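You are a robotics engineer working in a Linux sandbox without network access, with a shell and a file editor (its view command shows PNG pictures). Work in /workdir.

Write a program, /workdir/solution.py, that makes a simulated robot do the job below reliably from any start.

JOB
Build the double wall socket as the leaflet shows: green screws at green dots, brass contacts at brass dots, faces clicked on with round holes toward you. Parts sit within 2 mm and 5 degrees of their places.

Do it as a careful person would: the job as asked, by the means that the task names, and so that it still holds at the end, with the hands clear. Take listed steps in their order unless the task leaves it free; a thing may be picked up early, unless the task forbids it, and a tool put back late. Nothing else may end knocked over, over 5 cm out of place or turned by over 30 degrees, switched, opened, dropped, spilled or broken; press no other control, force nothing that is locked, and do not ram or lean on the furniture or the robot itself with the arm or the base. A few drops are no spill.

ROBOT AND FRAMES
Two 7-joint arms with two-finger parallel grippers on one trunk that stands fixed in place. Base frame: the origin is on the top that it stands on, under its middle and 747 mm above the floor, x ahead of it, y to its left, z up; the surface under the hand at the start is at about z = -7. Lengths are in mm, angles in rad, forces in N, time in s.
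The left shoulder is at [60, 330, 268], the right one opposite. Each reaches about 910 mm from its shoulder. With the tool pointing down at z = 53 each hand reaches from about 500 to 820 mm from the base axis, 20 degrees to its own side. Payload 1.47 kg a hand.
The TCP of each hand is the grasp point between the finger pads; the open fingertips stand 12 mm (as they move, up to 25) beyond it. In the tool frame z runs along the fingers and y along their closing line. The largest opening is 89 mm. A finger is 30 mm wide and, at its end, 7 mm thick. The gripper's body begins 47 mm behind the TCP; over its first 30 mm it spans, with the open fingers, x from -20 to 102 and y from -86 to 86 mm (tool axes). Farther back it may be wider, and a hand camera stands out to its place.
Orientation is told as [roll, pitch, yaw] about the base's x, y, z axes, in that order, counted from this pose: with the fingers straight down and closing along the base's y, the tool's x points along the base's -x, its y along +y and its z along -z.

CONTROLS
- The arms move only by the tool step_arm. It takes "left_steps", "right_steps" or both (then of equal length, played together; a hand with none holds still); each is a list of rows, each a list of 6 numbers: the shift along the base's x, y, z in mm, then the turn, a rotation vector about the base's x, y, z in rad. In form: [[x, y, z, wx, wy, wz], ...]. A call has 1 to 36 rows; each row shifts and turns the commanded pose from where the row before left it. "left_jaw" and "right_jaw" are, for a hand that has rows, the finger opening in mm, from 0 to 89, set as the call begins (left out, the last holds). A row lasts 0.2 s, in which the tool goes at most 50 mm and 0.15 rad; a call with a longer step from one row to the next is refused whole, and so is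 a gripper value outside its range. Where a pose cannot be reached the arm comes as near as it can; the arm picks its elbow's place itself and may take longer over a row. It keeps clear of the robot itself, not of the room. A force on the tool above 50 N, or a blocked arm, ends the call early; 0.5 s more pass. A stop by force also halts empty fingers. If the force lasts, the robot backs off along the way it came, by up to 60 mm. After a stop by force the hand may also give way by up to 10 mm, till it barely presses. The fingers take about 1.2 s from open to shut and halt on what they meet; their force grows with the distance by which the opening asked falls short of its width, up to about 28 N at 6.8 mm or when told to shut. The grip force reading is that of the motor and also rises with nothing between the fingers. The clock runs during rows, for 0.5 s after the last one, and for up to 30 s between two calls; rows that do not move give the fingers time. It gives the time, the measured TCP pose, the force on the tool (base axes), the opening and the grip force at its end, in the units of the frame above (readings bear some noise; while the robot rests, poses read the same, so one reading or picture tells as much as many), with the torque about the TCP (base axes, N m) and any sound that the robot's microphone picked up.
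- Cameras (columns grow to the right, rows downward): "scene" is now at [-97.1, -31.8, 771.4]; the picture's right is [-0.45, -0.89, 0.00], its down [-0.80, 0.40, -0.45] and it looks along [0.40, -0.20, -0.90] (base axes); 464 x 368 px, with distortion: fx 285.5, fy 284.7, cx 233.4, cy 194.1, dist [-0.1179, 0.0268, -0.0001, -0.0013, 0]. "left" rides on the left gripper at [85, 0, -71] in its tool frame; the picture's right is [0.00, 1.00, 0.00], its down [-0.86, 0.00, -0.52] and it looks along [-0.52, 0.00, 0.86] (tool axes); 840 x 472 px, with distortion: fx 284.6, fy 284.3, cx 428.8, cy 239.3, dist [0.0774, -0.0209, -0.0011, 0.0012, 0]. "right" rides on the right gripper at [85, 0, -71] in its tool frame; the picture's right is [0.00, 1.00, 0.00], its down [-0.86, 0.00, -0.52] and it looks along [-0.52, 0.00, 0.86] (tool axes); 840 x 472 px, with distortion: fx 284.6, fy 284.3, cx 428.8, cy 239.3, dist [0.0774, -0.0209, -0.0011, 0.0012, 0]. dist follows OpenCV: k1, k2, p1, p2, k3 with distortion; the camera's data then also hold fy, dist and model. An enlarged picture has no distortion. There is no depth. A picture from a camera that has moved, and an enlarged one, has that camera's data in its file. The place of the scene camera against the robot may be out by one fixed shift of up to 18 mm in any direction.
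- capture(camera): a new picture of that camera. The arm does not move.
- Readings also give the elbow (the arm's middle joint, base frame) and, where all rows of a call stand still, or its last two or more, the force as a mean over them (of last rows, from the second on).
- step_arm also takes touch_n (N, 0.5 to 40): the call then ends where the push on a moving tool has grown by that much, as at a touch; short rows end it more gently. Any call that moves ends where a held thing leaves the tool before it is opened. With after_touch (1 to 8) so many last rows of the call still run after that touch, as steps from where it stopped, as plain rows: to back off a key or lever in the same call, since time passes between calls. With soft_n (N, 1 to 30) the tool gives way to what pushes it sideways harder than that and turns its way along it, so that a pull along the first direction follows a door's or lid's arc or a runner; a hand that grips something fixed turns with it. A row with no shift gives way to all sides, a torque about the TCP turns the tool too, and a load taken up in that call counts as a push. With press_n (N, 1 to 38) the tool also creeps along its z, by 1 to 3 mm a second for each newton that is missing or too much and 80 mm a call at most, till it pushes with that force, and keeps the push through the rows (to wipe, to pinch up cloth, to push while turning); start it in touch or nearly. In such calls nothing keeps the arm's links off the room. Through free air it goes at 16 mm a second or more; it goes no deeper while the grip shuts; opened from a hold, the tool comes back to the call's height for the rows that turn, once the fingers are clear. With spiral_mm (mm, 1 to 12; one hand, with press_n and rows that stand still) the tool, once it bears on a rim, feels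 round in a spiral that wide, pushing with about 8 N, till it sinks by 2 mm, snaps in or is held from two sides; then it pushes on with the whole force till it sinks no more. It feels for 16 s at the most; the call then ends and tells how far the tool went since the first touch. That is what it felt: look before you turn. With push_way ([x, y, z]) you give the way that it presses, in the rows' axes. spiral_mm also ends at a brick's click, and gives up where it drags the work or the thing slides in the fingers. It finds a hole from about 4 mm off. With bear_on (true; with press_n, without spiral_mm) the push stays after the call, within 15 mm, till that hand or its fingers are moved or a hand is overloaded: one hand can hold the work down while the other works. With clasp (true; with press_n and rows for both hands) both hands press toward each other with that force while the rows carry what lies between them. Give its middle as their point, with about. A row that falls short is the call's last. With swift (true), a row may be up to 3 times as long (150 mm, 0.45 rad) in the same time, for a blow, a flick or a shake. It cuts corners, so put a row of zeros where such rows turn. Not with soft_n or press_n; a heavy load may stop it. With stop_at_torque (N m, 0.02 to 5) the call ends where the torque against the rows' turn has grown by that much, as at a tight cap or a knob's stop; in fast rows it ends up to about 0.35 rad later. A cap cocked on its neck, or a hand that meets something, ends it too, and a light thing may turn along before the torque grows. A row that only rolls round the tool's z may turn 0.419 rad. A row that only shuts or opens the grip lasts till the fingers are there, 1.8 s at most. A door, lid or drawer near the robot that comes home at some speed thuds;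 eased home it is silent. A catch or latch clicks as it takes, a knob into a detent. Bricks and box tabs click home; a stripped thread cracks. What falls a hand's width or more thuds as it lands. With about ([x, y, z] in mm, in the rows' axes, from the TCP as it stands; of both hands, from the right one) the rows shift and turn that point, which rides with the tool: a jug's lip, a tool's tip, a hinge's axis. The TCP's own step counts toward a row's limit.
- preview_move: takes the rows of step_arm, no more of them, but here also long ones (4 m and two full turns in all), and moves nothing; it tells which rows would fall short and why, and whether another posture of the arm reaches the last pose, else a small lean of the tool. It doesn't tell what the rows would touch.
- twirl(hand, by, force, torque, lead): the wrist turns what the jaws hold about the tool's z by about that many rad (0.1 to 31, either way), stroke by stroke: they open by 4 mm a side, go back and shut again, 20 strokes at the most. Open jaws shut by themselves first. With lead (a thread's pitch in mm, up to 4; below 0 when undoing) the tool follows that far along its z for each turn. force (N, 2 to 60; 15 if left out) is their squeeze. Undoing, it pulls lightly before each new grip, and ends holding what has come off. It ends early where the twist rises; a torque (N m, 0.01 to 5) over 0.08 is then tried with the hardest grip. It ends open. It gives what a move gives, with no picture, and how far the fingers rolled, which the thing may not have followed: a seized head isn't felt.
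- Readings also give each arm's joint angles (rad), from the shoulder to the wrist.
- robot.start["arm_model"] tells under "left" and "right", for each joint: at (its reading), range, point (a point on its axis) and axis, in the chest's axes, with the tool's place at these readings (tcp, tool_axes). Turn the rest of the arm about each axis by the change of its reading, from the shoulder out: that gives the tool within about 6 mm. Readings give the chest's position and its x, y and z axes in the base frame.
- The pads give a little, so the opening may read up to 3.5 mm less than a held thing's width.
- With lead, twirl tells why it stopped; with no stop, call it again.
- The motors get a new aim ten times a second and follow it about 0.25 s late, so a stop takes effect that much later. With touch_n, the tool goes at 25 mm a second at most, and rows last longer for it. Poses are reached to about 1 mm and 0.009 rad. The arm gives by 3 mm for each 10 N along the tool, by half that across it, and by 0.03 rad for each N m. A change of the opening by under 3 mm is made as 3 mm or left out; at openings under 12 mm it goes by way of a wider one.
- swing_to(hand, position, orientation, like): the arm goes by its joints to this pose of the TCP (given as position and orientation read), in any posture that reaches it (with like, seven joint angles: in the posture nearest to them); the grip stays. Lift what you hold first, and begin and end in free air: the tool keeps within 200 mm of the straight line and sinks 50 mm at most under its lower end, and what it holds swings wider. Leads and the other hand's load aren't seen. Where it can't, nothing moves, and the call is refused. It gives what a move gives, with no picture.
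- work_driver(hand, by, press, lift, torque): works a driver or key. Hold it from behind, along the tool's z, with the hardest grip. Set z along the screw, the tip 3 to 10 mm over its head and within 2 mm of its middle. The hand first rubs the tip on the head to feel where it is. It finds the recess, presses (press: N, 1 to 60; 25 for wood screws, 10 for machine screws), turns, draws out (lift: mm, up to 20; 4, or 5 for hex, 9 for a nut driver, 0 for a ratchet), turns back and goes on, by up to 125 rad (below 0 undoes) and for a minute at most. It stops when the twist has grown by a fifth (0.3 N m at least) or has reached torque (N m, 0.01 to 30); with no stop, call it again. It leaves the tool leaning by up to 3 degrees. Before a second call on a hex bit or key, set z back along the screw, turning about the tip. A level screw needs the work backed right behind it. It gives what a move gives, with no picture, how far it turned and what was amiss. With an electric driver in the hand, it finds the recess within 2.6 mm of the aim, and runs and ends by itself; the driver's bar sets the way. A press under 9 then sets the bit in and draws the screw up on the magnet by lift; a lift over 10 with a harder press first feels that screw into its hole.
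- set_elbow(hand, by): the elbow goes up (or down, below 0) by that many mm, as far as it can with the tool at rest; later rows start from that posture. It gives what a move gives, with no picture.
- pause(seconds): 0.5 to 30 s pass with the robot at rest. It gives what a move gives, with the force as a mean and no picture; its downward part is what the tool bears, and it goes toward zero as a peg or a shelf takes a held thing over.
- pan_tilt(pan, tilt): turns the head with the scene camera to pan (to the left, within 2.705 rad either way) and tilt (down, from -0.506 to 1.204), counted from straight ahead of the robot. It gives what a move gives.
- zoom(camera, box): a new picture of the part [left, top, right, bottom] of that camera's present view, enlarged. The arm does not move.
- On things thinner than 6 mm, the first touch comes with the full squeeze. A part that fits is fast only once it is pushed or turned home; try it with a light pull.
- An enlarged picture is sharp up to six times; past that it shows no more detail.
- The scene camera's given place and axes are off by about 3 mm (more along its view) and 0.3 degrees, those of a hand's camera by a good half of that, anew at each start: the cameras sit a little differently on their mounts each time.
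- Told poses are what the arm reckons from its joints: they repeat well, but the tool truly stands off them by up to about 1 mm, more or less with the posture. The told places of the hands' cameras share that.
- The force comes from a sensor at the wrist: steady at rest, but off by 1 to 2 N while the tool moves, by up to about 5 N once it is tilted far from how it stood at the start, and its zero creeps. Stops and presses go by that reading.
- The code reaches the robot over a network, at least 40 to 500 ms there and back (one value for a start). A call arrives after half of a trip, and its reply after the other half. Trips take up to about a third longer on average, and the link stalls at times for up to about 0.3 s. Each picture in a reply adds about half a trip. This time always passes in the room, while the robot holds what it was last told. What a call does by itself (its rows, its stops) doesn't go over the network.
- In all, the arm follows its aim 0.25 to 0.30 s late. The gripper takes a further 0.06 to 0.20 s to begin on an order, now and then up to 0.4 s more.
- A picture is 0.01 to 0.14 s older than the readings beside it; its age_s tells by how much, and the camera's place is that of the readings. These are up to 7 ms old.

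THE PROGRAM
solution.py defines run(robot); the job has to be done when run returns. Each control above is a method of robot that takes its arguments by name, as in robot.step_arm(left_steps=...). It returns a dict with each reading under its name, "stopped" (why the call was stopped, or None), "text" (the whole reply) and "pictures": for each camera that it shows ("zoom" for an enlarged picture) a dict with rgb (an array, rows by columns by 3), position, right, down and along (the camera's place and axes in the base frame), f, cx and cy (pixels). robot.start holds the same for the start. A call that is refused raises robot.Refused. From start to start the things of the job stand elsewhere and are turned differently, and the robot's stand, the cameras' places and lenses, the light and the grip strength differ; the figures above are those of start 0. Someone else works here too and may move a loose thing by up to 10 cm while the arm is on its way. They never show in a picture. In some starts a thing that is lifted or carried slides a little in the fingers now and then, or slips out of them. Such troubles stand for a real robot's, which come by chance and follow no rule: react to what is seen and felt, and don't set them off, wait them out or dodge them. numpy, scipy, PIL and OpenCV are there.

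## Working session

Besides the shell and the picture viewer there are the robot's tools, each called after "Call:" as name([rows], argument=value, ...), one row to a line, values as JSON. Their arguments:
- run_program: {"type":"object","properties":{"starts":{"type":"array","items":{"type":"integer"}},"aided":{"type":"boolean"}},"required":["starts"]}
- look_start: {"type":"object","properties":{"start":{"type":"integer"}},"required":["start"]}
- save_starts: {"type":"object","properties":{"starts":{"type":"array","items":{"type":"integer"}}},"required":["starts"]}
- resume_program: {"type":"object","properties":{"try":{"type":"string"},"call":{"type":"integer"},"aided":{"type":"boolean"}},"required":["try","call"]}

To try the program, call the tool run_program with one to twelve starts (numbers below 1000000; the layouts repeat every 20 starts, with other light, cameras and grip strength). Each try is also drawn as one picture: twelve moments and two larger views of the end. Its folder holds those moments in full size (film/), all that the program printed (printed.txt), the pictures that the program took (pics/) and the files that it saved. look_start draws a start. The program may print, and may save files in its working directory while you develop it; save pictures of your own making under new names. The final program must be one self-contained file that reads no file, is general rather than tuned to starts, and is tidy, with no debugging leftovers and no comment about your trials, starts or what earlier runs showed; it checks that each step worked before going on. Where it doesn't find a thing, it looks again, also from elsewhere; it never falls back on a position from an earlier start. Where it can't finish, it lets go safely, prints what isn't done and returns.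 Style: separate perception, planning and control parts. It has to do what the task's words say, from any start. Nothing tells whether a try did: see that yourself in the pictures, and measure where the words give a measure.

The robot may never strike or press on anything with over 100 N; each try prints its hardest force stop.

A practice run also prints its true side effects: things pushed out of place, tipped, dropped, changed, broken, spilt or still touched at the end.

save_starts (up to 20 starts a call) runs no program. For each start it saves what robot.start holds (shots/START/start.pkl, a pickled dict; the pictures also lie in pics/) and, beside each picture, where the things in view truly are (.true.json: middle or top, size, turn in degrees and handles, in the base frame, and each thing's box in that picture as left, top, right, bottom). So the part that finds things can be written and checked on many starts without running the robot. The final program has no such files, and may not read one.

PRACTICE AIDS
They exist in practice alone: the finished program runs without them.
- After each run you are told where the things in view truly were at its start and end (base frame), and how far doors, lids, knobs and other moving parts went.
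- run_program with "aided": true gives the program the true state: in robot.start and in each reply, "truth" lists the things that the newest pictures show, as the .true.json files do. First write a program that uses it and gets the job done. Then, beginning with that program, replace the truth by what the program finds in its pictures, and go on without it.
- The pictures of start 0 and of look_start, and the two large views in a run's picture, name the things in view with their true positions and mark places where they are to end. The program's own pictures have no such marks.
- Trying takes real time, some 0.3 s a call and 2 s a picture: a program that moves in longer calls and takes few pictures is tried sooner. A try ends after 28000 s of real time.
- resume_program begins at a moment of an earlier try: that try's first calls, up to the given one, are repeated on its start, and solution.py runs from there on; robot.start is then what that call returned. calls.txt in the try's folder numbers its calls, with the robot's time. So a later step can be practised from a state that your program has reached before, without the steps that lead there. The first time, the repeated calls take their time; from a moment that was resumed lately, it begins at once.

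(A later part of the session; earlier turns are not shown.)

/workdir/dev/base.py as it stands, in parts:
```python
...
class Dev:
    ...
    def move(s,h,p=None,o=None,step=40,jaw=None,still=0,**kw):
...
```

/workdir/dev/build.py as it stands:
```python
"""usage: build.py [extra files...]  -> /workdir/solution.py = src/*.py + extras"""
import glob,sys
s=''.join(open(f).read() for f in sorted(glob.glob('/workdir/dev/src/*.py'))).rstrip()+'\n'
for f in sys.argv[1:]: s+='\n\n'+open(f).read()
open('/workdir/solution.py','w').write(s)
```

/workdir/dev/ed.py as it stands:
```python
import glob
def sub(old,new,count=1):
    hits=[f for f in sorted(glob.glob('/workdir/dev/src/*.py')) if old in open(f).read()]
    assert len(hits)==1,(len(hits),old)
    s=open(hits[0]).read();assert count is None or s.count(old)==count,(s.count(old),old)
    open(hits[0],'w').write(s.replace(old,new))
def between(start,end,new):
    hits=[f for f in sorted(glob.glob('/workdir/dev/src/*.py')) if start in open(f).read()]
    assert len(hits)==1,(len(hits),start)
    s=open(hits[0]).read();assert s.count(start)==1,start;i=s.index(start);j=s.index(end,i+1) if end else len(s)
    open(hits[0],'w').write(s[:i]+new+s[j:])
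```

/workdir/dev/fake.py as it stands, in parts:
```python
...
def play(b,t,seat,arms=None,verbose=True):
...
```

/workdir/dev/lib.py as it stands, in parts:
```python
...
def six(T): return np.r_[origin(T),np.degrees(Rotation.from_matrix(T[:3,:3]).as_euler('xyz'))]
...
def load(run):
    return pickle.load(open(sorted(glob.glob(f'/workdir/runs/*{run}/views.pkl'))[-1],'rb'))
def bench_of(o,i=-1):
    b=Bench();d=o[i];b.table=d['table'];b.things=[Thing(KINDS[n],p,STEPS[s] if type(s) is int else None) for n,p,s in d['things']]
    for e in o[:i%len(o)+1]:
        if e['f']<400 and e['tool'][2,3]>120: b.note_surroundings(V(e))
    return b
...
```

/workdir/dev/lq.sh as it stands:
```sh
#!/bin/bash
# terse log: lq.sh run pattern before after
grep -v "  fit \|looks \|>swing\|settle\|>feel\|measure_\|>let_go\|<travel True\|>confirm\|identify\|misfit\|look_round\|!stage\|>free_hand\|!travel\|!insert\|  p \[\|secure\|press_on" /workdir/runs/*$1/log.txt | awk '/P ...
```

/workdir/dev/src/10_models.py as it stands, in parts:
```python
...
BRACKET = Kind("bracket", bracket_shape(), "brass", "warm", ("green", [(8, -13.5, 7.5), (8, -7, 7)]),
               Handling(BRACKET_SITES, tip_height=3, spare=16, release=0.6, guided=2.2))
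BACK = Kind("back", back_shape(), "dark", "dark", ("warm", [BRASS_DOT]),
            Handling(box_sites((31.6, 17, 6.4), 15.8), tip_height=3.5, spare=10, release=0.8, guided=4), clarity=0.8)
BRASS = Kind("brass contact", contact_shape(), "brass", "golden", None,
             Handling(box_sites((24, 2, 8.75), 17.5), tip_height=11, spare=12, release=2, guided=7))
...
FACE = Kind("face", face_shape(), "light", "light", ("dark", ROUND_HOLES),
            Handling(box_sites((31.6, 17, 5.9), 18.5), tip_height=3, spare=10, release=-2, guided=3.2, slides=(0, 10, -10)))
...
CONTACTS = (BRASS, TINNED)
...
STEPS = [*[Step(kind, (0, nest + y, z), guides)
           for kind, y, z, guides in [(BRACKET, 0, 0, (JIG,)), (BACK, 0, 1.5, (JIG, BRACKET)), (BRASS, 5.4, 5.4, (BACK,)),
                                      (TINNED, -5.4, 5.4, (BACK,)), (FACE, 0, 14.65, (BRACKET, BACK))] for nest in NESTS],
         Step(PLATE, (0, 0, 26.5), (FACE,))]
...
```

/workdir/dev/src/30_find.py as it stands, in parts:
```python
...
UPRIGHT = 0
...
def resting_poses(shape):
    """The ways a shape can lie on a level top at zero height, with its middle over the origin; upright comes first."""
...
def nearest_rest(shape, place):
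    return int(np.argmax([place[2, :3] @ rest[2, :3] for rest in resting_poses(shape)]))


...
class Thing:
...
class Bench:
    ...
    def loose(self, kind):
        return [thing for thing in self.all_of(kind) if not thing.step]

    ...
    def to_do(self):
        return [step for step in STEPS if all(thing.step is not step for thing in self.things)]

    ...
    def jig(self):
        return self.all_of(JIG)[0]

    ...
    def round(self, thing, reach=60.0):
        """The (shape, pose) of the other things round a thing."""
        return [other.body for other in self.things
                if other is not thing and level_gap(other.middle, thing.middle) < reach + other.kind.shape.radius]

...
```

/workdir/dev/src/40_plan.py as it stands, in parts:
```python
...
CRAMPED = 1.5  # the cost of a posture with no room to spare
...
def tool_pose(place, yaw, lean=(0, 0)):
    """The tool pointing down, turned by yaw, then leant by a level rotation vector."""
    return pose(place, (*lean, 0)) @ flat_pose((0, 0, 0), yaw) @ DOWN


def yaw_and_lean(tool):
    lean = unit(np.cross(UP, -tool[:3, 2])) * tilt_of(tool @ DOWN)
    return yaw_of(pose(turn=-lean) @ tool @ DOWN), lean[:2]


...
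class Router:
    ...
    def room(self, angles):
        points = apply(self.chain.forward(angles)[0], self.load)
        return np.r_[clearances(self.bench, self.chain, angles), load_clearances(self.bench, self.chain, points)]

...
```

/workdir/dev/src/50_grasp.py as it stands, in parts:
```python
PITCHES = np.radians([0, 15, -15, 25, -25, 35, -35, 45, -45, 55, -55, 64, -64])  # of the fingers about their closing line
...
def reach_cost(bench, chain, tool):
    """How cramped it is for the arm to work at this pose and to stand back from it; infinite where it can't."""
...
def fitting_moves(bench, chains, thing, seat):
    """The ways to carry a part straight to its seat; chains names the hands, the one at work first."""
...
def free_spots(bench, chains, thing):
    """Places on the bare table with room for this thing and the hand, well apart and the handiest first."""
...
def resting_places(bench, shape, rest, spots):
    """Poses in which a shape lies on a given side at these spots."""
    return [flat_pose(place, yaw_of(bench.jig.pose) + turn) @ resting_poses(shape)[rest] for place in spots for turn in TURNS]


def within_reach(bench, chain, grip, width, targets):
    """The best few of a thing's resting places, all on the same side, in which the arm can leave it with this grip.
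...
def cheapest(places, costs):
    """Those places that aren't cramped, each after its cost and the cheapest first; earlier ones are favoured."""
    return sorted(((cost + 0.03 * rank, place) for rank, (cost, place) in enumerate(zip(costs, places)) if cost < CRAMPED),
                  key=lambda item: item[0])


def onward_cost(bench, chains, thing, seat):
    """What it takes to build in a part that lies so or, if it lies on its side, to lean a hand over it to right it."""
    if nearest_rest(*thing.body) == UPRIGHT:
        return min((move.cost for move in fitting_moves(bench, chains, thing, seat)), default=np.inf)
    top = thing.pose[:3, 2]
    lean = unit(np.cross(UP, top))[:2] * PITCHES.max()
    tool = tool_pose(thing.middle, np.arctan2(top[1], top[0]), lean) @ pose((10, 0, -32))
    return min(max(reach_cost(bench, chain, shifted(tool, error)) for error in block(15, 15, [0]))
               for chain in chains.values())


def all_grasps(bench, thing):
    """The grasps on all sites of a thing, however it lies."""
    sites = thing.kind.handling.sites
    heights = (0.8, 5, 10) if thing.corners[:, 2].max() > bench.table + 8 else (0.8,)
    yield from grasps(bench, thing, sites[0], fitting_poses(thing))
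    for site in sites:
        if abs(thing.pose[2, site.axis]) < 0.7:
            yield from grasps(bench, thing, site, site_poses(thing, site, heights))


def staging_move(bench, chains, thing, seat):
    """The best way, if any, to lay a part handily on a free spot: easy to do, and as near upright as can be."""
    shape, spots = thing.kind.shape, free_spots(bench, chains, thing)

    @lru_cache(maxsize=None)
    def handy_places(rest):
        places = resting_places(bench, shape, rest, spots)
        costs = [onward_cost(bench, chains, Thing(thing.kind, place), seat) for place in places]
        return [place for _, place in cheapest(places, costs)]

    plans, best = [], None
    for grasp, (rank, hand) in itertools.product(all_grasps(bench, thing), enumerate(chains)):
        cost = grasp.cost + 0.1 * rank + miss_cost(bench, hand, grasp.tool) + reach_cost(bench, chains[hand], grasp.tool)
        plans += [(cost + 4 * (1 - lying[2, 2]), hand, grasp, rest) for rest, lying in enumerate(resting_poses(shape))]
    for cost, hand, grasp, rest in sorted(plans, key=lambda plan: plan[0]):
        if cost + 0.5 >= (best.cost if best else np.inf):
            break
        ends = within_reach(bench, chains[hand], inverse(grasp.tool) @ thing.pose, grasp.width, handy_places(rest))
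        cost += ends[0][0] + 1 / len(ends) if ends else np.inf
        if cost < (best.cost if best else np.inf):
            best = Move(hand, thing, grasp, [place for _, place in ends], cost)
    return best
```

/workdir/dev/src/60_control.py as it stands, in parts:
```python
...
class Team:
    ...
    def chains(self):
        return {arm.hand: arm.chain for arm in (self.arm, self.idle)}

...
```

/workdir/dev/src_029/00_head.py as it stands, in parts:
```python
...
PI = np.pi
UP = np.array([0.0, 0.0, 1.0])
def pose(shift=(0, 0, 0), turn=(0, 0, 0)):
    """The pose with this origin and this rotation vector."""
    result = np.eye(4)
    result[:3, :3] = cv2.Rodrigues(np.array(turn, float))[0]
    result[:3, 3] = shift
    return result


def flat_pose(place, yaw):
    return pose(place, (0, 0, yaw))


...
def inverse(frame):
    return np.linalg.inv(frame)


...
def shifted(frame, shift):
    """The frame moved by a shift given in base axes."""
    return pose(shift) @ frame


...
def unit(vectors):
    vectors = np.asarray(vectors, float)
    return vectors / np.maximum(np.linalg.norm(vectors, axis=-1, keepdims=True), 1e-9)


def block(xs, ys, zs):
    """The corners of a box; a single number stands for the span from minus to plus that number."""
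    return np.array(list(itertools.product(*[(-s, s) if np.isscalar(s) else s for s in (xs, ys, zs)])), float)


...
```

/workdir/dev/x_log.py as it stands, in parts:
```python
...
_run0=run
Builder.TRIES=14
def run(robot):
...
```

```bash
cd /workdir/dev; cat > t.py <<'EOF'
from fake import *
kind=BRACKET
o=load('029_start88');i=max(i for i,d in enumerate(o) if any(n==kind.name and s is None and p[2,3]<d['table']+40 for n,p,s in d['things']))
b=bench_of(o,i);t=b.loose(kind)[0];seat=b.jig.pose@pose(next(s for s in b.to_do() if s.kind is kind).seat)
spots=free_spots(b,CH,t);H={}
for rest in range(5):
    P=resting_places(b,kind.shape,rest,spots);c=[onward_cost(b,CH,Thing(kind,p),seat) for p in P];H[rest]=[p for _,p in cheapest(P,c)];print(rest,len(H[rest]))
best={}
for g in all_grasps(b,t):
    k=(g.width,round(np.degrees(np.arcsin(g.tool[2,0]))),round(np.degrees(yaw_and_lean(g.tool)[0])/10))
    if k not in best or g.cost<best[k].cost: best[k]=g
for k,g in best.items():
    grip=inverse(g.tool)@t.pose;s=''
    for h in CH:
        rc=reach_cost(b,CH[h],g.tool)
        if np.isfinite(rc):
            for rest in(0,1,2,4):
                e=within_reach(b,CH[h],grip,g.width,H[rest])
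                if e: s+=f' {h[0]}{rc:.1f} r{rest} n{len(e)} c{e[0][0]:.1f}'
    if s or k[0]>60: print(k,round(g.cost,1),s)
EOF
python3 t.py
```

```text
0 36
1 8
2 10
3 37
4 8
(66.8, 0, 8) -2.2 
(66.8, 15, 8) -1.8 
(66.8, -15, 8) -1.8 
(66.8, 25, 8) -1.5 
(66.8, -25, 8) -1.5 
(66.8, 35, 8) -1.3 
(66.8, 45, 8) -1.1 
(66.8, 55, 8) -1.0 
(66.8, 64, 8) -0.8 
(66.8, 0, -10) -2.2 
(66.8, 15, -10) -1.8 
(66.8, -15, -10) -1.8 
(66.8, 25, -10) -1.5 
(66.8, -25, -10) -1.5 
(66.8, 35, -10) -1.3 
(66.8, 45, -10) -1.1 
(66.8, 55, -10) -1.0 
(66.8, 64, -10) -0.8 
```

```bash
cd /workdir/dev; cat > e.py <<'EOF'
from ed import *
between('''def onward_cost''','''def all_grasps''','''def onward_cost(bench, chains, thing, seat):
    """What it takes to build in a part that lies so or, if it lies on its side, to lean a hand over it to right it.

    A contact lies so low that the hand has to lean as far as it can.
    """
    if nearest_rest(*thing.body) == UPRIGHT:
        return min((move.cost for move in fitting_moves(bench, chains, thing, seat)), default=np.inf)
    top = thing.pose[:3, 2]
    angle, turn = (PITCHES.max(), 0) if thing.kind in CONTACTS else (PI / 2 - PITCHES.max(), PI)
    tool = tool_pose(thing.middle, np.arctan2(top[1], top[0]) + turn, unit(np.cross(UP, top))[:2] * angle)
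    tools = [shifted(tool @ pose((10, 0, -32)), error) for error in block(15, 15, [0])]
    return min(max(reach_cost(bench, chain, tool) for tool in tools) for chain in chains.values())


''')
sub('''    plans, best = [], None
''','''    uprightness = np.array([lying[2, 2] for lying in resting_poses(shape)])
    idle = (uprightness < thing.pose[2, 2] + 0.1) * (onward_cost(bench, chains, thing, seat) < CRAMPED)
    plans, best = [], None
''')
sub('''        plans += [(cost + 4 * (1 - lying[2, 2]), hand, grasp, rest) for rest, lying in enumerate(resting_poses(shape))]
''','''        plans += [(cost + extra, hand, grasp, rest) for rest, extra in enumerate((4 + 3 * idle) * (1 - uprightness))]
''')
EOF
python3 e.py; export OMP_NUM_THREADS=1 OPENBLAS_NUM_THREADS=1; time python3 fake.py
```

```text
029_start80 [323. -65.  -7.  90.  -0. 125.]  | l w18 p0 c5.9 t90 f22f2/f5f1f1/f21s0.4 | l w48 p64 c3.0 t0 f20f2/f17s0.7f1f1/f20s1.1 | l w4 p0 c-1.7 t0 f21s0.7f2/f8f1f1/f25s1.1 fit 6s
029_start83 [ 100. -461.   -8.   -0.   -0. -156.]  | r w63 p25 c1.7 t0 f12f2/f13s0.7f1f1/f17s0.7 | r w34 p0 c-1.5 t0 f17s0.8f2/f12s0.6f1f1/f9s1.4f19 fit 8s
029_start83 [254.  15.  21.  -0.   0.  12.]  | l w34 p0 c-1.1 t0 f20s0.9f2/f4f1f1/f20s0.9 fit 0s
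029_start88 [250. 190.  16. 180.  -0. 173.]  | r w67 p25 c6.5 t90 f19s1.4f13f2/f16s1.0f1f1/f12s1.4f19 | r w8 p0 c1.9 t56 f16s1.0f2/f8f1f1/f16s1.1 | r w8 p36 c1.2 t0 f15f2/f16f1f1/f25s0.7 | l w5 p0 c-0.9 t0 f18s1.1f2/f8f1f1/f21s1.1 fit 51s
029_start94 [ 101. -247.   -5.   -0.   -0.  -41.]  | l w63 p55 c3.7 t0 f24f2/f11f1f1/f18s0.6 | l w34 p0 c-1.7 t0 f19s1.1f2/f8f1f1/f23s1.1 fit 6s
029_start96 [ 117. -229.  -12.    0.    0.  107.]  | l w63 p35 c1.6 t0 f25f2/f7f1f1/f24 | l w34 p0 c-1.6 t0 f24f2/f12f9f1f1/f21s0.7 fit 6s
real	1m34.356s
user	1m32.642s
sys	0m1.013s
```

```bash
cd /workdir/dev; sed -i 's/^Builder.TRIES=14/Builder.TRIES=18/' x_log.py; python3 build.py x_log.py; cat > mc.py <<'EOF'
from fake import *
cv2.setNumThreads(1)
seed=int(sys.argv[1]);rng=np.random.default_rng(seed)
runs=sorted(glob.glob('/workdir/runs/029_*')+glob.glob('/workdir/runs/020_*'))
for r in rng.permutation(runs):
    o=pickle.load(open(r+'/views.pkl','rb'))
    i=next((i for i,d in enumerate(o) if any(s is not None for n,p,s in d['things'])),None)
    if i is None: continue
    b=bench_of(o,i)
    for t in b.things: t.step=None
    for kind in (BRACKET,BACK,BRASS,FACE):
        rest=rng.integers(len(resting_poses(kind.shape)));room=b.room()
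        for _ in range(200):
            p=b.jig.middle+rng.normal(0,130,3);p[2]=b.table
            if room(p[None])[0]>kind.shape.radius*.8: break
        t=Thing(kind,flat_pose(p,rng.uniform(0,7))@resting_poses(kind.shape)[rest]);b.things.append(t)
        seat=b.jig.pose@pose(next(s for s in STEPS[1::2] if s.kind is kind).seat)
        print(r[-2:],kind.name[:5],rest,six(t.pose).round(0).astype(int).tolist(),play(b,t,seat,verbose=False),flush=True);b.things.remove(t)
EOF
export OMP_NUM_THREADS=1 OPENBLAS_NUM_THREADS=1; nohup nice python3 mc.py 1 > mc1.txt 2>&1 &
```

```text
(no output)
```

Call:
run_program(starts=[100,103,108,114,116,104,105,106,107,109])

```text
start 100: the program ran to its end; ended at 1209 s after 562 calls; force stops 1, the hardest at 50 N; side effects: none; picture: runs/032_start100/film.png
truly, at the start (base frame, mm): socket bracket middle [331.0, -28.0, 5.0], turned -36.0 degrees; socket back middle [435.0, 137.0, 3.0], turned -6.0 degrees; brass contact middle [217.0, -330.0, 10.0], turned -10.0 degrees; tinned contact middle [206.0, -389.0, 10.0], turned -10.0 degrees; socket bracket middle [264.0, 107.0, 5.0], turned -176.0 degrees; socket back middle [112.0, -144.0, 3.0], turned 61.0 degrees; brass contact middle [211.0, -359.0, 10.0], turned -10.0 degrees; tinned contact middle [200.0, -418.0, 10.0], turned -10.0 degrees; wall plate middle [201.0, -551.0, 18.0], turned 47.0 degrees; socket face middle [158.0, -493.0, 4.0], turned 157.0 degrees; socket face middle [447.0, 12.0, 4.0], turned 109.0 degrees; zinc bracket middle [143.0, -639.0, 5.0], turned -79.0 degrees; zinc bracket middle [222.0, -627.0, 5.0], turned 87.0 degrees; leaflet middle [588.0, -275.0, 128.0], turned -101.0 degrees; bare zinc bracket middle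 [305.0, -819.0, 5.0], turned -7.0 degrees; zinc bracket middle [329.0, -742.0, 5.0], turned 178.0 degrees
truly, at the end (base frame, mm): socket bracket middle [279.0, -157.0, 17.0], turned -10.0 degrees; socket back middle [280.0, -157.0, 17.0], turned -11.0 degrees; socket bracket middle [269.0, -208.0, 17.0], turned -10.0 degrees; socket back middle [270.0, -208.0, 17.0], turned -11.0 degrees; wall plate middle [274.0, -183.0, 37.0], turned 79.0 degrees; socket face middle [270.0, -208.0, 31.0], turned -11.0 degrees; socket face middle [280.0, -157.0, 31.0], turned -11.0 degrees; zinc bracket middle [143.0, -639.0, 5.0], turned -79.0 degrees; zinc bracket middle [222.0, -627.0, 5.0], turned 87.0 degrees; zinc bracket middle [329.0, -742.0, 5.0], turned 178.0 degrees; bare zinc bracket middle [305.0, -819.0, 5.0], turned -7.0 degrees; zinc bracket middle [340.0, -602.0, 5.0], turned 19.0 degrees
Setback: a bracket is no longer where it was.
Setback: stopped in row 28 (right hand): the force on the tool passed its limit at 50 N (the readings are from after the stop); the commanded pose is now the measured one.
The double wall socket is built.
calls 562 views 133 real 1103 cpu 72

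start 103: the program ran to its end; ended at 1072 s after 551 calls; force stops 0; side effects: none; picture: runs/032_start103/film.png
truly, at the start (base frame, mm): socket bracket middle [236.0, 155.0, 3.0], turned 23.0 degrees; socket back middle [169.0, 343.0, 1.0], turned -105.0 degrees; brass contact middle [260.0, -168.0, 8.0], turned 12.0 degrees; tinned contact middle [272.0, -227.0, 8.0], turned 12.0 degrees; socket bracket middle [200.0, 265.0, 3.0], turned -168.0 degrees; socket back middle [122.0, 58.0, 1.0], turned -73.0 degrees; brass contact middle [266.0, -198.0, 8.0], turned 12.0 degrees; tinned contact middle [278.0, -257.0, 8.0], turned 12.0 degrees; wall plate middle [190.0, -473.0, 16.0], turned 49.0 degrees; socket face middle [328.0, 399.0, 2.0], turned 92.0 degrees; leaflet middle [483.0, 124.0, 126.0], turned -97.0 degrees; zinc bracket middle [495.0, -421.0, 3.0], turned 26.0 degrees; zinc bracket middle [255.0, -466.0, 3.0], turned 121.0 degrees
truly, at the end (base frame, mm): socket bracket middle [253.0, 15.0, 15.0], turned 11.0 degrees; brass contact middle [252.0, 20.0, 19.0], turned 11.0 degrees; tinned contact middle [264.0, -41.0, 19.0], turned 11.0 degrees; socket bracket middle [263.0, -36.0, 15.0], turned 11.0 degrees; brass contact middle [263.0, -30.0, 19.0], turned 11.0 degrees; tinned contact middle [254.0, 10.0, 19.0], turned 11.0 degrees; wall plate middle [258.0, -11.0, 34.0], turned -79.0 degrees; socket face middle [263.0, -36.0, 29.0], turned 11.0 degrees; socket face middle [253.0, 15.0, 29.0], turned 11.0 degrees; zinc bracket middle [196.0, -521.0, 3.0], turned -45.0 degrees
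Setback: the right hand finds no way to a bracket.
Setback: the right hand finds no way to a back.
Setback: the right arm falls short of a pose.
Setback: the right hand finds no way to a back.
Setback: stopped in row 6 (right hand): the held thing left the tool; the commanded pose is now the measured one.
Setback: stopped in row 4 (left hand): the held thing left the tool; the commanded pose is now the measured one.
Setback: stopped in row 5 (left hand): the held thing left the tool; the commanded pose is now the measured one.
Setback: stopped in row 5 (right hand): the held thing left the tool; the commanded pose is now the measured one.
The double wall socket is built.
calls 551 views 106 real 972 cpu 69

start 108: the program ran to its end; ended at 704 s after 405 calls; force stops 0; side effects: none; picture: runs/032_start108/film.png
truly, at the start (base frame, mm): socket bracket middle [197.0, 174.0, 6.0], turned -3.0 degrees; socket back middle [390.0, 343.0, 4.0], turned 95.0 degrees; brass contact middle [230.0, -131.0, 11.0], turned -7.0 degrees; tinned contact middle [222.0, -190.0, 11.0], turned -7.0 degrees; socket bracket middle [308.0, 239.0, 6.0], turned -168.0 degrees; socket back middle [391.0, 70.0, 4.0], turned -121.0 degrees; brass contact middle [226.0, -161.0, 11.0], turned -7.0 degrees; tinned contact middle [219.0, -220.0, 11.0], turned -7.0 degrees; wall plate middle [269.0, -321.0, -1.0], turned 154.0 degrees; socket face middle [51.0, -207.0, 5.0], turned -163.0 degrees; socket face middle [148.0, 71.0, 5.0], turned -144.0 degrees; leaflet middle [564.0, 28.0, 129.0], turned -107.0 degrees; zinc bracket middle [372.0, -446.0, 6.0], turned 7.0 degrees; zinc bracket middle [257.0, -447.0, 6.0], turned 80.0 degrees
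truly, at the end (base frame, mm): socket bracket middle [276.0, -6.0, 18.0], turned -7.0 degrees; socket back middle [282.0, 45.0, 18.0], turned -7.0 degrees; brass contact middle [282.0, 51.0, 23.0], turned -7.0 degrees; tinned contact middle [281.0, 40.0, 23.0], turned -7.0 degrees; socket bracket middle [282.0, 45.0, 18.0], turned -7.0 degrees; socket back middle [276.0, -6.0, 18.0], turned -7.0 degrees; brass contact middle [276.0, -1.0, 23.0], turned -7.0 degrees; tinned contact middle [276.0, -12.0, 23.0], turned -7.0 degrees; wall plate middle [278.0, 19.0, 37.0], turned 83.0 degrees; socket face middle [276.0, -6.0, 32.0], turned -7.0 degrees; socket face middle [282.0, 45.0, 32.0], turned -7.0 degrees; zinc bracket middle [332.0, -692.0, 6.0], turned -13.0 degrees; zinc bracket middle [311.0, -866.0, 6.0], turned 167.0 degrees; bare zinc bracket middle [347.0, -614.0, 6.0], turned -4.0 degrees
Setback: stopped in row 11 (left hand): the held thing left the tool; the commanded pose is now the measured one.
Setback: the right arm falls short of a pose.
The double wall socket is built.
calls 405 views 89 real 668 cpu 40

start 114: the program ran to its end; ended at 737 s after 369 calls; force stops 0; side effects: none; picture: runs/032_start114/film.png
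truly, at the start (base frame, mm): socket bracket middle [176.0, 39.0, 3.0], turned 9.0 degrees; socket back middle [481.0, 73.0, 1.0], turned 136.0 degrees; brass contact middle [246.0, -226.0, 8.0], turned -10.0 degrees; tinned contact middle [235.0, -285.0, 8.0], turned -10.0 degrees; socket bracket middle [204.0, 156.0, 3.0], turned -163.0 degrees; socket back middle [436.0, -141.0, 1.0], turned -158.0 degrees; brass contact middle [241.0, -256.0, 8.0], turned -10.0 degrees; tinned contact middle [230.0, -315.0, 8.0], turned -10.0 degrees; wall plate middle [352.0, -308.0, 14.0], turned -76.0 degrees; socket face middle [102.0, -244.0, 2.0], turned -41.0 degrees; socket face middle [434.0, 292.0, 2.0], turned 95.0 degrees; leaflet middle [627.0, -49.0, 126.0], turned -103.0 degrees; zinc bracket middle [373.0, -548.0, 3.0], turned 4.0 degrees
truly, at the end (base frame, mm): socket back middle [307.0, -53.0, 15.0], turned -10.0 degrees; brass contact middle [308.0, -48.0, 20.0], turned 170.0 degrees; tinned contact middle [306.0, -59.0, 20.0], turned 170.0 degrees; socket bracket middle [298.0, -105.0, 15.0], turned -10.0 degrees; socket back middle [298.0, -104.0, 15.0], turned -10.0 degrees; brass contact middle [299.0, -99.0, 20.0], turned 170.0 degrees; tinned contact middle [297.0, -110.0, 20.0], turned 170.0 degrees; wall plate middle [302.0, -78.0, 34.0], turned -100.0 degrees; socket face middle [298.0, -104.0, 29.0], turned -10.0 degrees; socket face middle [307.0, -53.0, 29.0], turned -10.0 degrees; zinc bracket middle [172.0, -533.0, 3.0], turned -94.0 degrees; zinc bracket middle [252.0, -542.0, 3.0], turned 72.0 degrees; zinc bracket middle [320.0, -792.0, 3.0], turned -16.0 degrees; bare zinc bracket middle [339.0, -714.0, 3.0], turned -7.0 degrees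; zinc bracket middle [362.0, -637.0, 3.0], turned 178.0 degrees
Setback: the left hand finds no way to a tinned contact.
The double wall socket is built.
calls 369 views 74 real 663 cpu 27

start 116: the program ran to its end; ended at 918 s after 453 calls; force stops 0; side effects: none; picture: runs/032_start116/film.png
truly, at the start (base frame, mm): socket bracket middle [152.0, 119.0, 4.0], turned 32.0 degrees; socket back middle [222.0, 324.0, 1.0], turned -37.0 degrees; brass contact middle [266.0, -152.0, 8.0], turned 4.0 degrees; tinned contact middle [270.0, -212.0, 8.0], turned 4.0 degrees; socket bracket middle [275.0, 176.0, 4.0], turned 157.0 degrees; socket back middle [398.0, 49.0, 1.0], turned -66.0 degrees; brass contact middle [268.0, -182.0, 8.0], turned 4.0 degrees; tinned contact middle [272.0, -242.0, 8.0], turned 4.0 degrees; wall plate middle [398.0, -180.0, 14.0], turned 51.0 degrees; socket face middle [117.0, -229.0, 3.0], turned 107.0 degrees; socket face middle [380.0, 275.0, 3.0], turned 179.0 degrees; leaflet middle [596.0, 18.0, 126.0], turned -87.0 degrees; zinc bracket middle [466.0, -435.0, 4.0], turned 18.0 degrees; zinc bracket middle [347.0, -458.0, 4.0], turned 86.0 degrees
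truly, at the end (base frame, mm): socket back middle [287.0, -22.0, 15.0], turned 4.0 degrees; brass contact middle [284.0, 36.0, 20.0], turned 4.0 degrees; tinned contact middle [284.0, 25.0, 20.0], turned 4.0 degrees; socket bracket middle [284.0, 30.0, 16.0], turned 4.0 degrees; socket back middle [283.0, 30.0, 15.0], turned 4.0 degrees; brass contact middle [286.0, -16.0, 20.0], turned 4.0 degrees; tinned contact middle [287.0, -27.0, 20.0], turned 4.0 degrees; wall plate middle [285.0, 4.0, 35.0], turned -86.0 degrees; socket face middle [287.0, -22.0, 29.0], turned 4.0 degrees; socket face middle [283.0, 30.0, 29.0], turned 4.0 degrees
Setback: the right hand finds no way to a back.
Setback: the right hand finds no way to a back.
Setback: the right hand finds no way to a back.
Setback: stopped in row 16 (left hand): the held thing left the tool; the commanded pose is now the measured one.
The double wall socket is built.
calls 453 views 87 real 822 cpu 52

start 104: the program ran to its end; ended at 3056 s after 1912 calls; force stops 0; side effects: ws bracket2 is still touched; picture: runs/032_start104/film.png
truly, at the start (base frame, mm): socket bracket middle [442.0, 289.0, 1.0], turned -14.0 degrees; socket back middle [469.0, 163.0, -1.0], turned -87.0 degrees; socket bracket middle [329.0, 353.0, 1.0], turned 143.0 degrees; socket back middle [581.0, 424.0, -1.0], turned 79.0 degrees; wall plate middle [164.0, -145.0, 5.0], turned 125.0 degrees; socket face middle [227.0, -155.0, 0.0], turned 89.0 degrees; socket face middle [169.0, 335.0, 0.0], turned -163.0 degrees; leaflet middle [642.0, 113.0, 123.0], turned -101.0 degrees
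truly, at the end (base frame, mm): socket bracket middle [357.0, 216.0, 13.0], turned -15.0 degrees; socket back middle [469.0, 163.0, -1.0], turned -87.0 degrees; brass contact middle [283.0, 48.0, 6.0], turned -14.0 degrees; tinned contact middle [269.0, -10.0, 6.0], turned -14.0 degrees; socket bracket middle [119.0, 706.0, 358.0], turned 180.0 degrees; socket back middle [581.0, 424.0, -1.0], turned 79.0 degrees; brass contact middle [276.0, 19.0, 6.0], turned -14.0 degrees; tinned contact middle [261.0, -39.0, 6.0], turned -14.0 degrees; wall plate middle [401.0, 480.0, -7.0], turned 76.0 degrees; socket face middle [227.0, -155.0, 0.0], turned 89.0 degrees; socket face middle [168.0, 335.0, 0.0], turned -162.0 degrees; zinc bracket middle [270.0, -691.0, 1.0], turned 160.0 degrees; zinc bracket middle [260.0, -771.0, 1.0], turned -24.0 degrees; zinc bracket middle [108.0, -882.0, 1.0], turned -112.0 degrees; bare zinc bracket middle [236.0, -848.0, 1.0], turned 157.0 degrees
Setback: the fingers have missed a bracket.
Setback: stopped in row 10 (right hand): the held thing left the tool; the commanded pose is now the measured one.
Setback: the right hand finds no way to a bracket.
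Setback: the left arm falls short of a pose.
Setback: a bracket is no longer where it was.
Setback: a bracket isn't found.
Setback: a bracket isn't found.
Setback: a bracket isn't found.
Setback: a bracket isn't found.
Setback: a bracket isn't found.
Setback: a bracket isn't found.
Setback: a bracket isn't found.
Setback: a bracket isn't found.
Setback: a bracket isn't found.
Setback: a bracket isn't found.
Setback: a bracket isn't found.
Setback: a bracket isn't found.
Setback: a bracket isn't found.
Stopped: a bracket could not be built in. Not built in: bracket, back, back, brass contact, brass contact, tinned contact, tinned contact, face, face, wall plate.
calls 1912 views 1221 real 4062 cpu 1363

start 105: the program ran to its end; ended at 677 s after 350 calls; force stops 0; side effects: none; picture: runs/032_start105/film.png
truly, at the start (base frame, mm): socket bracket middle [199.0, 177.0, 9.0], turned 43.0 degrees; socket back middle [382.0, 123.0, 7.0], turned -11.0 degrees; brass contact middle [249.0, -113.0, 14.0], turned 4.0 degrees; tinned contact middle [253.0, -173.0, 14.0], turned 4.0 degrees; socket bracket middle [331.0, 313.0, 9.0], turned 149.0 degrees; socket back middle [455.0, -25.0, 7.0], turned -71.0 degrees; brass contact middle [251.0, -143.0, 14.0], turned 4.0 degrees; tinned contact middle [256.0, -203.0, 14.0], turned 4.0 degrees; wall plate middle [388.0, -286.0, 11.0], turned -129.0 degrees; socket face middle [210.0, -299.0, 8.0], turned -119.0 degrees; socket face middle [503.0, 368.0, 8.0], turned 10.0 degrees; leaflet middle [596.0, 67.0, 132.0], turned -86.0 degrees; zinc bracket middle [354.0, -383.0, 9.0], turned 79.0 degrees; zinc bracket middle [474.0, -374.0, 9.0], turned 11.0 degrees
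truly, at the end (base frame, mm): socket back middle [267.0, 70.0, 21.0], turned 4.0 degrees; brass contact middle [266.0, 75.0, 26.0], turned 4.0 degrees; tinned contact middle [270.0, 12.0, 26.0], turned 4.0 degrees; socket bracket middle [267.0, 70.0, 21.0], turned 4.0 degrees; socket back middle [270.0, 18.0, 21.0], turned 4.0 degrees; brass contact middle [270.0, 23.0, 26.0], turned 4.0 degrees; tinned contact middle [267.0, 64.0, 26.0], turned 4.0 degrees; wall plate middle [268.0, 43.0, 41.0], turned 94.0 degrees; socket face middle [270.0, 18.0, 35.0], turned 4.0 degrees; socket face middle [267.0, 70.0, 35.0], turned 4.0 degrees
The double wall socket is built.
calls 350 views 73 real 619 cpu 26

start 106: the program ran to its end; ended at 568 s after 330 calls; force stops 0; side effects: none; picture: runs/032_start106/film.png
truly, at the start (base frame, mm): socket bracket middle [209.0, 87.0, 4.0], turned 13.0 degrees; socket back middle [397.0, 279.0, 1.0], turned -27.0 degrees; brass contact middle [302.0, -248.0, 8.0], turned 3.0 degrees; tinned contact middle [305.0, -308.0, 8.0], turned 3.0 degrees; socket bracket middle [376.0, 77.0, 4.0], turned -162.0 degrees; socket back middle [400.0, 166.0, 1.0], turned -59.0 degrees; brass contact middle [304.0, -278.0, 8.0], turned 3.0 degrees; tinned contact middle [307.0, -338.0, 8.0], turned 3.0 degrees; wall plate middle [463.0, -216.0, 6.0], turned -144.0 degrees; socket face middle [317.0, -390.0, 3.0], turned 26.0 degrees; socket face middle [149.0, 231.0, 3.0], turned -133.0 degrees; zinc bracket middle [497.0, -534.0, 4.0], turned 17.0 degrees; leaflet middle [653.0, -69.0, 126.0], turned -86.0 degrees; zinc bracket middle [378.0, -555.0, 4.0], turned 85.0 degrees; zinc bracket middle [507.0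, -623.0, 4.0], turned -169.0 degrees; bare zinc bracket middle [501.0, -704.0, 4.0], turned 6.0 degrees
truly, at the end (base frame, mm): socket back middle [324.0, -66.0, 15.0], turned 3.0 degrees; brass contact middle [326.0, -112.0, 20.0], turned 3.0 degrees; socket bracket middle [323.0, -66.0, 16.0], turned 3.0 degrees; socket back middle [326.0, -118.0, 15.0], turned 3.0 degrees; brass contact middle [323.0, -60.0, 20.0], turned 3.0 degrees; wall plate middle [324.0, -92.0, 35.0], turned 92.0 degrees; socket face middle [324.0, -66.0, 29.0], turned 3.0 degrees; socket face middle [326.0, -118.0, 29.0], turned 3.0 degrees; zinc bracket middle [299.0, -564.0, 4.0], turned -81.0 degrees
The double wall socket is built.
calls 330 views 70 real 541 cpu 23

start 107: the program ran to its end; ended at 598 s after 341 calls; force stops 0; side effects: none; picture: runs/032_start107/film.png
truly, at the start (base frame, mm): socket bracket middle [229.0, 111.0, 8.0], turned 25.0 degrees; socket back middle [445.0, -130.0, 5.0], turned 178.0 degrees; brass contact middle [264.0, -180.0, 12.0], turned -8.0 degrees; tinned contact middle [255.0, -239.0, 12.0], turned -8.0 degrees; socket bracket middle [220.0, 190.0, 8.0], turned 173.0 degrees; socket back middle [485.0, 177.0, 5.0], turned 135.0 degrees; brass contact middle [259.0, -210.0, 12.0], turned -8.0 degrees; tinned contact middle [251.0, -269.0, 12.0], turned -8.0 degrees; wall plate middle [275.0, -415.0, 16.0], turned -158.0 degrees; socket face middle [252.0, -336.0, 7.0], turned -20.0 degrees; socket face middle [457.0, -20.0, 7.0], turned -140.0 degrees; zinc bracket middle [344.0, -506.0, 8.0], turned -11.0 degrees; leaflet middle [616.0, -102.0, 130.0], turned -100.0 degrees; zinc bracket middle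 [391.0, -588.0, 8.0], turned 180.0 degrees; zinc bracket middle [229.0, -468.0, 8.0], turned 57.0 degrees; bare zinc bracket middle [370.0, -665.0, 8.0], turned -5.0 degrees
truly, at the end (base frame, mm): socket bracket middle [312.0, -56.0, 20.0], turned -8.0 degrees; socket back middle [313.0, -57.0, 19.0], turned -8.0 degrees; brass contact middle [319.0, 0.0, 24.0], turned 172.0 degrees; tinned contact middle [318.0, -11.0, 24.0], turned 172.0 degrees; socket bracket middle [320.0, -5.0, 20.0], turned -8.0 degrees; socket back middle [319.0, -6.0, 19.0], turned -8.0 degrees; brass contact middle [313.0, -52.0, 24.0], turned 172.0 degrees; tinned contact middle [311.0, -62.0, 24.0], turned 172.0 degrees; wall plate middle [316.0, -32.0, 39.0], turned 82.0 degrees; socket face middle [313.0, -57.0, 33.0], turned -8.0 degrees; socket face middle [319.0, -5.0, 33.0], turned -8.0 degrees; zinc bracket middle [353.0, -744.0, 8.0], turned -14.0 degrees; bare zinc bracket middle [370.0, -665.0, 8.0], turned -5.0 degrees
The double wall socket is built.
calls 341 views 75 real 587 cpu 27

start 109: the program ran to its end; ended at 636 s after 370 calls; force stops 0; side effects: none; picture: runs/032_start109/film.png
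truly, at the start (base frame, mm): socket bracket middle [176.0, 26.0, 7.0], turned 52.0 degrees; socket back middle [399.0, 102.0, 5.0], turned -14.0 degrees; brass contact middle [298.0, -181.0, 12.0], turned 10.0 degrees; tinned contact middle [308.0, -240.0, 12.0], turned 10.0 degrees; socket bracket middle [140.0, 207.0, 7.0], turned -158.0 degrees; socket back middle [429.0, -106.0, 5.0], turned 120.0 degrees; brass contact middle [303.0, -211.0, 12.0], turned 10.0 degrees; tinned contact middle [313.0, -270.0, 12.0], turned 10.0 degrees; wall plate middle [424.0, -174.0, 17.0], turned -123.0 degrees; socket face middle [263.0, -383.0, 6.0], turned -100.0 degrees; socket face middle [424.0, 2.0, 6.0], turned -19.0 degrees; leaflet middle [623.0, -47.0, 129.0], turned -85.0 degrees; zinc bracket middle [411.0, -476.0, 7.0], turned 92.0 degrees; zinc bracket middle [527.0, -440.0, 7.0], turned 24.0 degrees; zinc bracket middle [333.0, -495.0, 7.0], turned -74.0 degrees
truly, at the end (base frame, mm): socket back middle [306.0, -49.0, 18.0], turned 10.0 degrees; brass contact middle [295.0, 8.0, 23.0], turned 11.0 degrees; tinned contact middle [297.0, -3.0, 23.0], turned 11.0 degrees; socket back middle [296.0, 3.0, 18.0], turned 11.0 degrees; brass contact middle [304.0, -44.0, 23.0], turned 10.0 degrees; tinned contact middle [306.0, -54.0, 23.0], turned 11.0 degrees; wall plate middle [301.0, -23.0, 38.0], turned 101.0 degrees; socket face middle [306.0, -49.0, 32.0], turned 10.0 degrees; socket face middle [296.0, 3.0, 32.0], turned 11.0 degrees
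The double wall socket is built.
calls 370 views 74 real 609 cpu 39
```

```bash
cd /workdir/dev; cp -r src src_032; ./lq.sh 032_start104 "falls short" 42 14; echo; echo ==100; ./lq.sh 032_start100 "passed its limit" 12 5
```

```text
 179 316.6 v68 STOP stopped in row 10 (right hand): the held thing left the tool; 
 179 316.6 v68 !lay_down stopped in row 10 (right hand): the held thing left the tool; 
 183 321.5 v68 >recover bracket [210. 265.2 52.6]
 184 323.6 v68 >travel [210.0, 265.2, 159.1, 180.0, 0.0, -18.3]
 185 323.6 v68 PREVIEW right hand would fall short: row 2, 3, 4, 5, 6, 7, 8, 9, 10, 11, 12, 13, 14, 15 (row 2: the arm would meet the other arm; short by 5.0 mm and 0.22 rad; no clear posture reaches the last p
 190 323.6 v68 APPROACH 14 [ 0.9 -0.3 -0.3 2.4 -0.1 1.0 1.4]
 193 333.6 v68 <swing None tool [350.5, -132.7, 199.4, 0.1, 0.1, 139.1] off [0. 0. 0.] F [0.4 0.2 0.6] o 88.8
 194 333.6 v68 PREVIEW right hand would fall short: row 12, 13 (row 12: the arm would meet the other arm; short by 6.0 mm and 0.0 rad; no clear posture reaches the last pose from here; it does with the tool tur
 195 333.6 v68 <travel False 
 195 333.6 v68 >travel [250.3, 184.7, 159.1, 180.0, 0.0, -63.3]
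 204 337.1 v75 >stage . [344.1, 166.4, 1.1, 0.0, -0.0, -14.2]
 204 337.1 v75 >take right bracket@[216.4, 251.4, 9.9, 179.9, -0.0, 173.3] tool[216.4, 251.4, 9.8, -0.0, 0.0, -96.6] w66.8 o82.8 c8.0 ->[170.0, 140.0, 9.5, 180.0, 0.0, 165.7]
 205 357.2 v75 >travel [216.4, 251.4, 61.8, -179.9, -0.0, 83.3]
 206 357.2 v75 PREVIEW right hand would fall short: row 10, 11, 12, 13, 14 (row 10: the arm would meet the other arm; short by 13.0 mm and 0.29 rad; no clear posture reaches the last pose from here; it does wit
 209 357.2 v75 APPROACH 14 [ 0.9 -0.3 -0.3 2.4 -0.1 1.0 0. ]
 212 363.2 v75 PREVIEW right hand would fall short: row 13, 14, 15, 16 (row 13: the arm would meet the other arm; short by 7.0 mm and 0.07 rad; no clear posture reaches the last pose from here; it does with the
 213 363.2 v75 <travel False 
 213 363.2 v75 !take the right hand finds no way to a bracket
 214 365.2 v75 >stage . [344.1, 166.4, 1.1, 0.0, -0.0, -14.2]
 214 365.2 v75 >take left bracket@[216.4, 251.4, 9.9, 179.9, -0.0, 173.3] tool[215.4, 243.1, 13.6, -0.0, 25.0, -96.6] w66.8 o82.8 c8.0 ->[360.0, 340.0, 9.5, 180.0, 0.0, 165.7]
 214 365.2 v75 >travel [120.3, -710.2, 370.0, -180.0, 0.0, -90.0]
 214 365.2 v75 APPROACH 19 [-0.5 -0.7 1. 2.4 0.6 1.2 -0.4]
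 217 379.2 v75 <swing None tool [350.1, -131.9, 199.7, 0.0, 0.0, -152.6] off [0. 0. 0.] F [0.4 0.3 0.9] o 82.8
 220 385.1 v75 >travel [212.6, 219.0, 65.6, -179.9, -25.0, 83.3]
 223 394.5 v75 <swing None tool [212.5, 218.6, 65.5, -0.0, 24.6, -96.4] off [0. 0. 0.] F [ 0.2 -0.1 -0.2] o 82.8
 224 394.5 v76 <confirm None bracket@[216.1, 251.1, 10.1, 179.9, 0.0, 173.3] table -10.8
 226 401.1 v76 <feel None tool [215.8, 242.4, 13.7, -0.1, 25.1, -96.6] off [ 0.6 -0.3 -0.1] F [ 0.2 0.1 -0.3] o 82.8
 228 404.8 v76 >lay_down .
 228 404.8 v76 >travel [357.8, 331.6, 66.6, -180.0, -24.9, 75.7] (188, 3) .
 231 409.4 v76 <swing None tool [357.9, 331.9, 67.1, 0.0, 25.2, -104.1] off [0. 0. 0.] F [ 0.3 0.1 -0.6] o 67.2
 233 415.6 v77 <feel None tool [357.6, 330.6, 15.4, 0.1, 24.8, -104.5] off [ 0.2 -0.2 0. ] F [ 0.1 -0.3 0.1] o 67.2
 235 418.5 v77 >stage . [344.1, 166.4, 1.1, 0.0, -0.0, -14.2]
 235 418.5 v77 >take left bracket@[360.3, 339.9, 9.8, -179.7, 0.1, 165.5] tool[362.3, 348.0, 13.5, 0.1, -25.0, -104.5] w66.8 o82.8 c5.5 ->[368.7, 345.2, 5.7, 90.0, 0.0, -59.2]
 236 430.2 v77 >travel [368.2, 371.5, 65.5, 179.8, 25.0, 75.4]
 239 434.8 v77 <swing None tool [368.6, 371.4, 65.7, 0.2, -24.9, -104.6] off [0. 0. 0.] F [ 0.4 -0.3 -0.1] o 82.4
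 240 434.8 v78 <confirm None bracket@[359.6, 338.5, 10.2, -179.9, 0.0, 165.5] table -10.8
 242 441.7 v78 <feel None tool [361.8, 347.1, 13.8, 0.2, -24.9, -104.6] off [ 0.0 0.3 -0.1 ] F [ 0.5 -0.3 -0.2] o 82.4
 244 445.1 v78 >lay_down .
 244 445.1 v78 >travel [373.0, 347.7, 66.8, 180.0, -65.2, -149.2] (188, 3) .
 244 445.1 v78 APPROACH 12 [ 0.1 -0.4 0.4 2.4 0.2 1.0 -2.5]
 247 455.0 v78 <swing None tool [350.3, 131.7, 200.1, -0.1, 0.0, 9.4] off [0. 0. 0.] F [ 0.2 0. -0.4] o 67.2
 251 466.3 v79 <feel None tool [374.5, 348.6, 17.7, 0.1, 65.2, 30.8] off [0.0 0.1 0. ] F [ 0.2 -0.4 1. ] o 67.2
 255 471.7 v79 !let_go the left arm falls short of a pose
 255 471.7 v79 !lay_down the left arm falls short of a pose
 259 476.6 v79 >stage . [344.1, 166.4, 1.1, 0.0, -0.0, -14.2]
 259 476.6 v79 >take right bracket@[368.5, 345.2, 6.0, 89.9, 0.0, -59.2] tool[352.3, 326.3, 15.3, 0.0, 0.0, 30.7] w8.2 o15.2 c2.7 ->[363.1, 332.1, -1.7, 55.2, -7.5, -153.1]
 259 476.6 v79 >travel [120.0, 709.7, 370.0, 180.0, 0.0, 90.0]
 263 494.7 v79 <swing None tool [120.9, 709.5, 369.8, -0.1, -0.1, -90.1] off [0. 0. 0.] F [ 0.3 -0.2 -0.2] o 72.0
 264 496.5 v79 >travel [352.3, 326.2, 67.3, 179.9, 0.0, -149.2]
 264 496.5 v79 APPROACH 15 [ 0.9 -0.3 -0.3 2.4 -0.1 1.0 -1.9]
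 267 506.5 v79 <swing None tool [350.4, -132.7, 199.4, 0.1, 0.1, -29.7] off [0. 0. 0.] F [0.6 0.2 1. ] o 15.2
 270 510.5 v80 !confirm a bracket is no longer where it was
 270 510.5 v80 !take a bracket is no longer where it was
 272 514.4 v80 >recover bracket [359.8 340. 6.1]
 273 516.2 v80 >travel [282.4, 294.0, 159.1, -180.0, 0.0, -149.2]
 289 518.5 v94 >travel [384.7, 253.5, 159.1, 180.0, 0.0, -73.9]
 290 518.5 v94 PREVIEW right hand would fall short: row 3, 4, 5, 6, 7, 8, 9, 10, 11, 12, 13, 14, 15, 16, 17, 18, 19, 20 (row 3: the arm would meet the other arm; short by 6.0 mm and 0.22 rad; another posture of

==100
 267 519.4 v96 <feel None tool [217.9, -360.6, 38.8, -0.1, -24.9, 169.8] off [-0.0 0.4 0.4 ] F [-0.6 0.8 -1.1] o 15.6
 269 522.9 v96 >lay_down .
 269 522.9 v96 >travel [271.5, -41.8, 84.1, -180.0, 25.0, 79.4] (56, 3) .
 272 530.0 v96 <swing None tool [271.7, -41.5, 84.0, 0.1, -24.8, -100.5] off [0. 0. 0.] F [ 1.4 -0.9 -0.4] o 4.0
 274 537.0 v97 <feel None tool [271.7, -41.7, 32.9, -0.5, -24.9, -100.2] off [-0.0 -0.3 -0. ] F [ 1.5 -0.4 0. ] o 4.0
 276 540.7 v97 >take right brass contact@[269.6, -50.3, -5.3, -0.3, -0.0, -100.7] tool[269.8, -50.3, 30.7, -0.3, -0.0, -100.7] w4 o16 c-1.7 ->[279.4, -152.9, 10.9, -0.0, -0.0, -10.4]
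 277 542.2 v97 >travel [270.1, -50.4, 82.7, -179.7, 0.0, 79.2]
 280 544.9 v98 <confirm None brass contact@[270.1, -48.9, -6.4, 0.0, -0.0, -100.6] table -6.4
 282 552.4 v98 <feel None tool [270.2, -49.1, 29.3, -0.4, -0.2, -101.0] off [ 0.0 -0.0 -0.4] F [-0.1 0.2 0.2] o 16.0
 284 555.6 v98 >insert brass contact(0, 31.4, 5.4)
 284 555.6 v98 >travel [279.4, -152.8, 81.5, -179.9, 0.0, 169.5] (56, 3) .
 287 561.9 v98 <swing None tool [279.1, -152.2, 81.8, -0.1, -0.4, -10.7] off [0. 0. 0.] F [ 0.3 0.1 -0.1] o 4.0
 290 571.5 v99 STOP stopped in row 28 (right hand): the force on the tool passed its limit at 50 N (the readings are from after the stop); 
 290 571.5 v99 !feel stopped in row 28 (right hand): the force on the tool passed its limit at 50 N (the readings are from after the stop); 
 292 575.2 v99 >lay_down .
 292 575.2 v99 >travel [279.8, -49.6, 82.0, 180.0, 0.0, -100.7] (56, 3) .
 296 587.1 v99 <swing None tool [280.0, -49.7, 81.7, 0.1, -0.2, 79.5] off [0. 0. 0.] F [0.2 0.2 0.1] o 4.0
 298 594.2 v100 <feel None tool [279.8, -50.4, 29.7, -0.2, 0.2, 79.4] off [-0.2 0.0 -0. ] F [0.4 0.3 0.4] o 4.0
```

```bash
cd /workdir/dev; wc -l mc1.txt; grep -c " fit " mc1.txt; grep -v " fit " mc1.txt | cut -c1-330; echo; grep "NOWAY" mc1.txt | grep " fit " | cut -c1-250; grep -o "[0-9]*s$" mc1.txt | sort -n | tail -8 | tr '\n' ' '
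```

```text
81 mc1.txt
77
62 brass 2 [344, -145, 15, -180, 0, -103]  | l w4 p15 c12.5 t180  | r w4 p0 c12.0 t180  | r w4 p0 c12.0 t180  | r w4 p0 c12.0 t180  | r w4 p0 c12.0 t180  | r w4 p0 c12.0 t180  | r w4 p0 c12.0 t180  | r w4 p0 c12.0 t180  LOOP
80 brass 2 [433, -133, 9, -180, 0, -140]  | l w4 p0 c11.9 t180  | l w4 p0 c11.9 t180  | l w4 p0 c11.9 t180  | l w4 p0 c11.9 t180  | l w4 p0 c11.9 t180  | l w4 p0 c11.9 t180  | l w4 p0 c11.9 t180  | l w4 p0 c11.9 t180  LOOP
<sys>:0: UserWarning: Gimbal lock detected. Setting third angle to zero since it is not possible to uniquely determine all angles.
94 brass 2 [256, 52, 13, 180, 0, 78]  | r w4 p0 c12.0 t180  | l w4 p0 c11.9 t180  | l w4 p0 c11.9 t180  | l w4 p0 c11.9 t180  | l w4 p0 c11.9 t180  | l w4 p0 c11.9 t180  | l w4 p0 c11.9 t180  | l w4 p0 c11.9 t180  LOOP

80 brack 0 [-18, -201, -8, 0, 0, -69]  | l w8 p45 c0.9 t0 NOWAY  | r w33 p15 c0.7 t0  | l w5 p0 c-1.0 t0  fit 56s
23s 28s 30s 31s 34s 35s 39s 56s 
```

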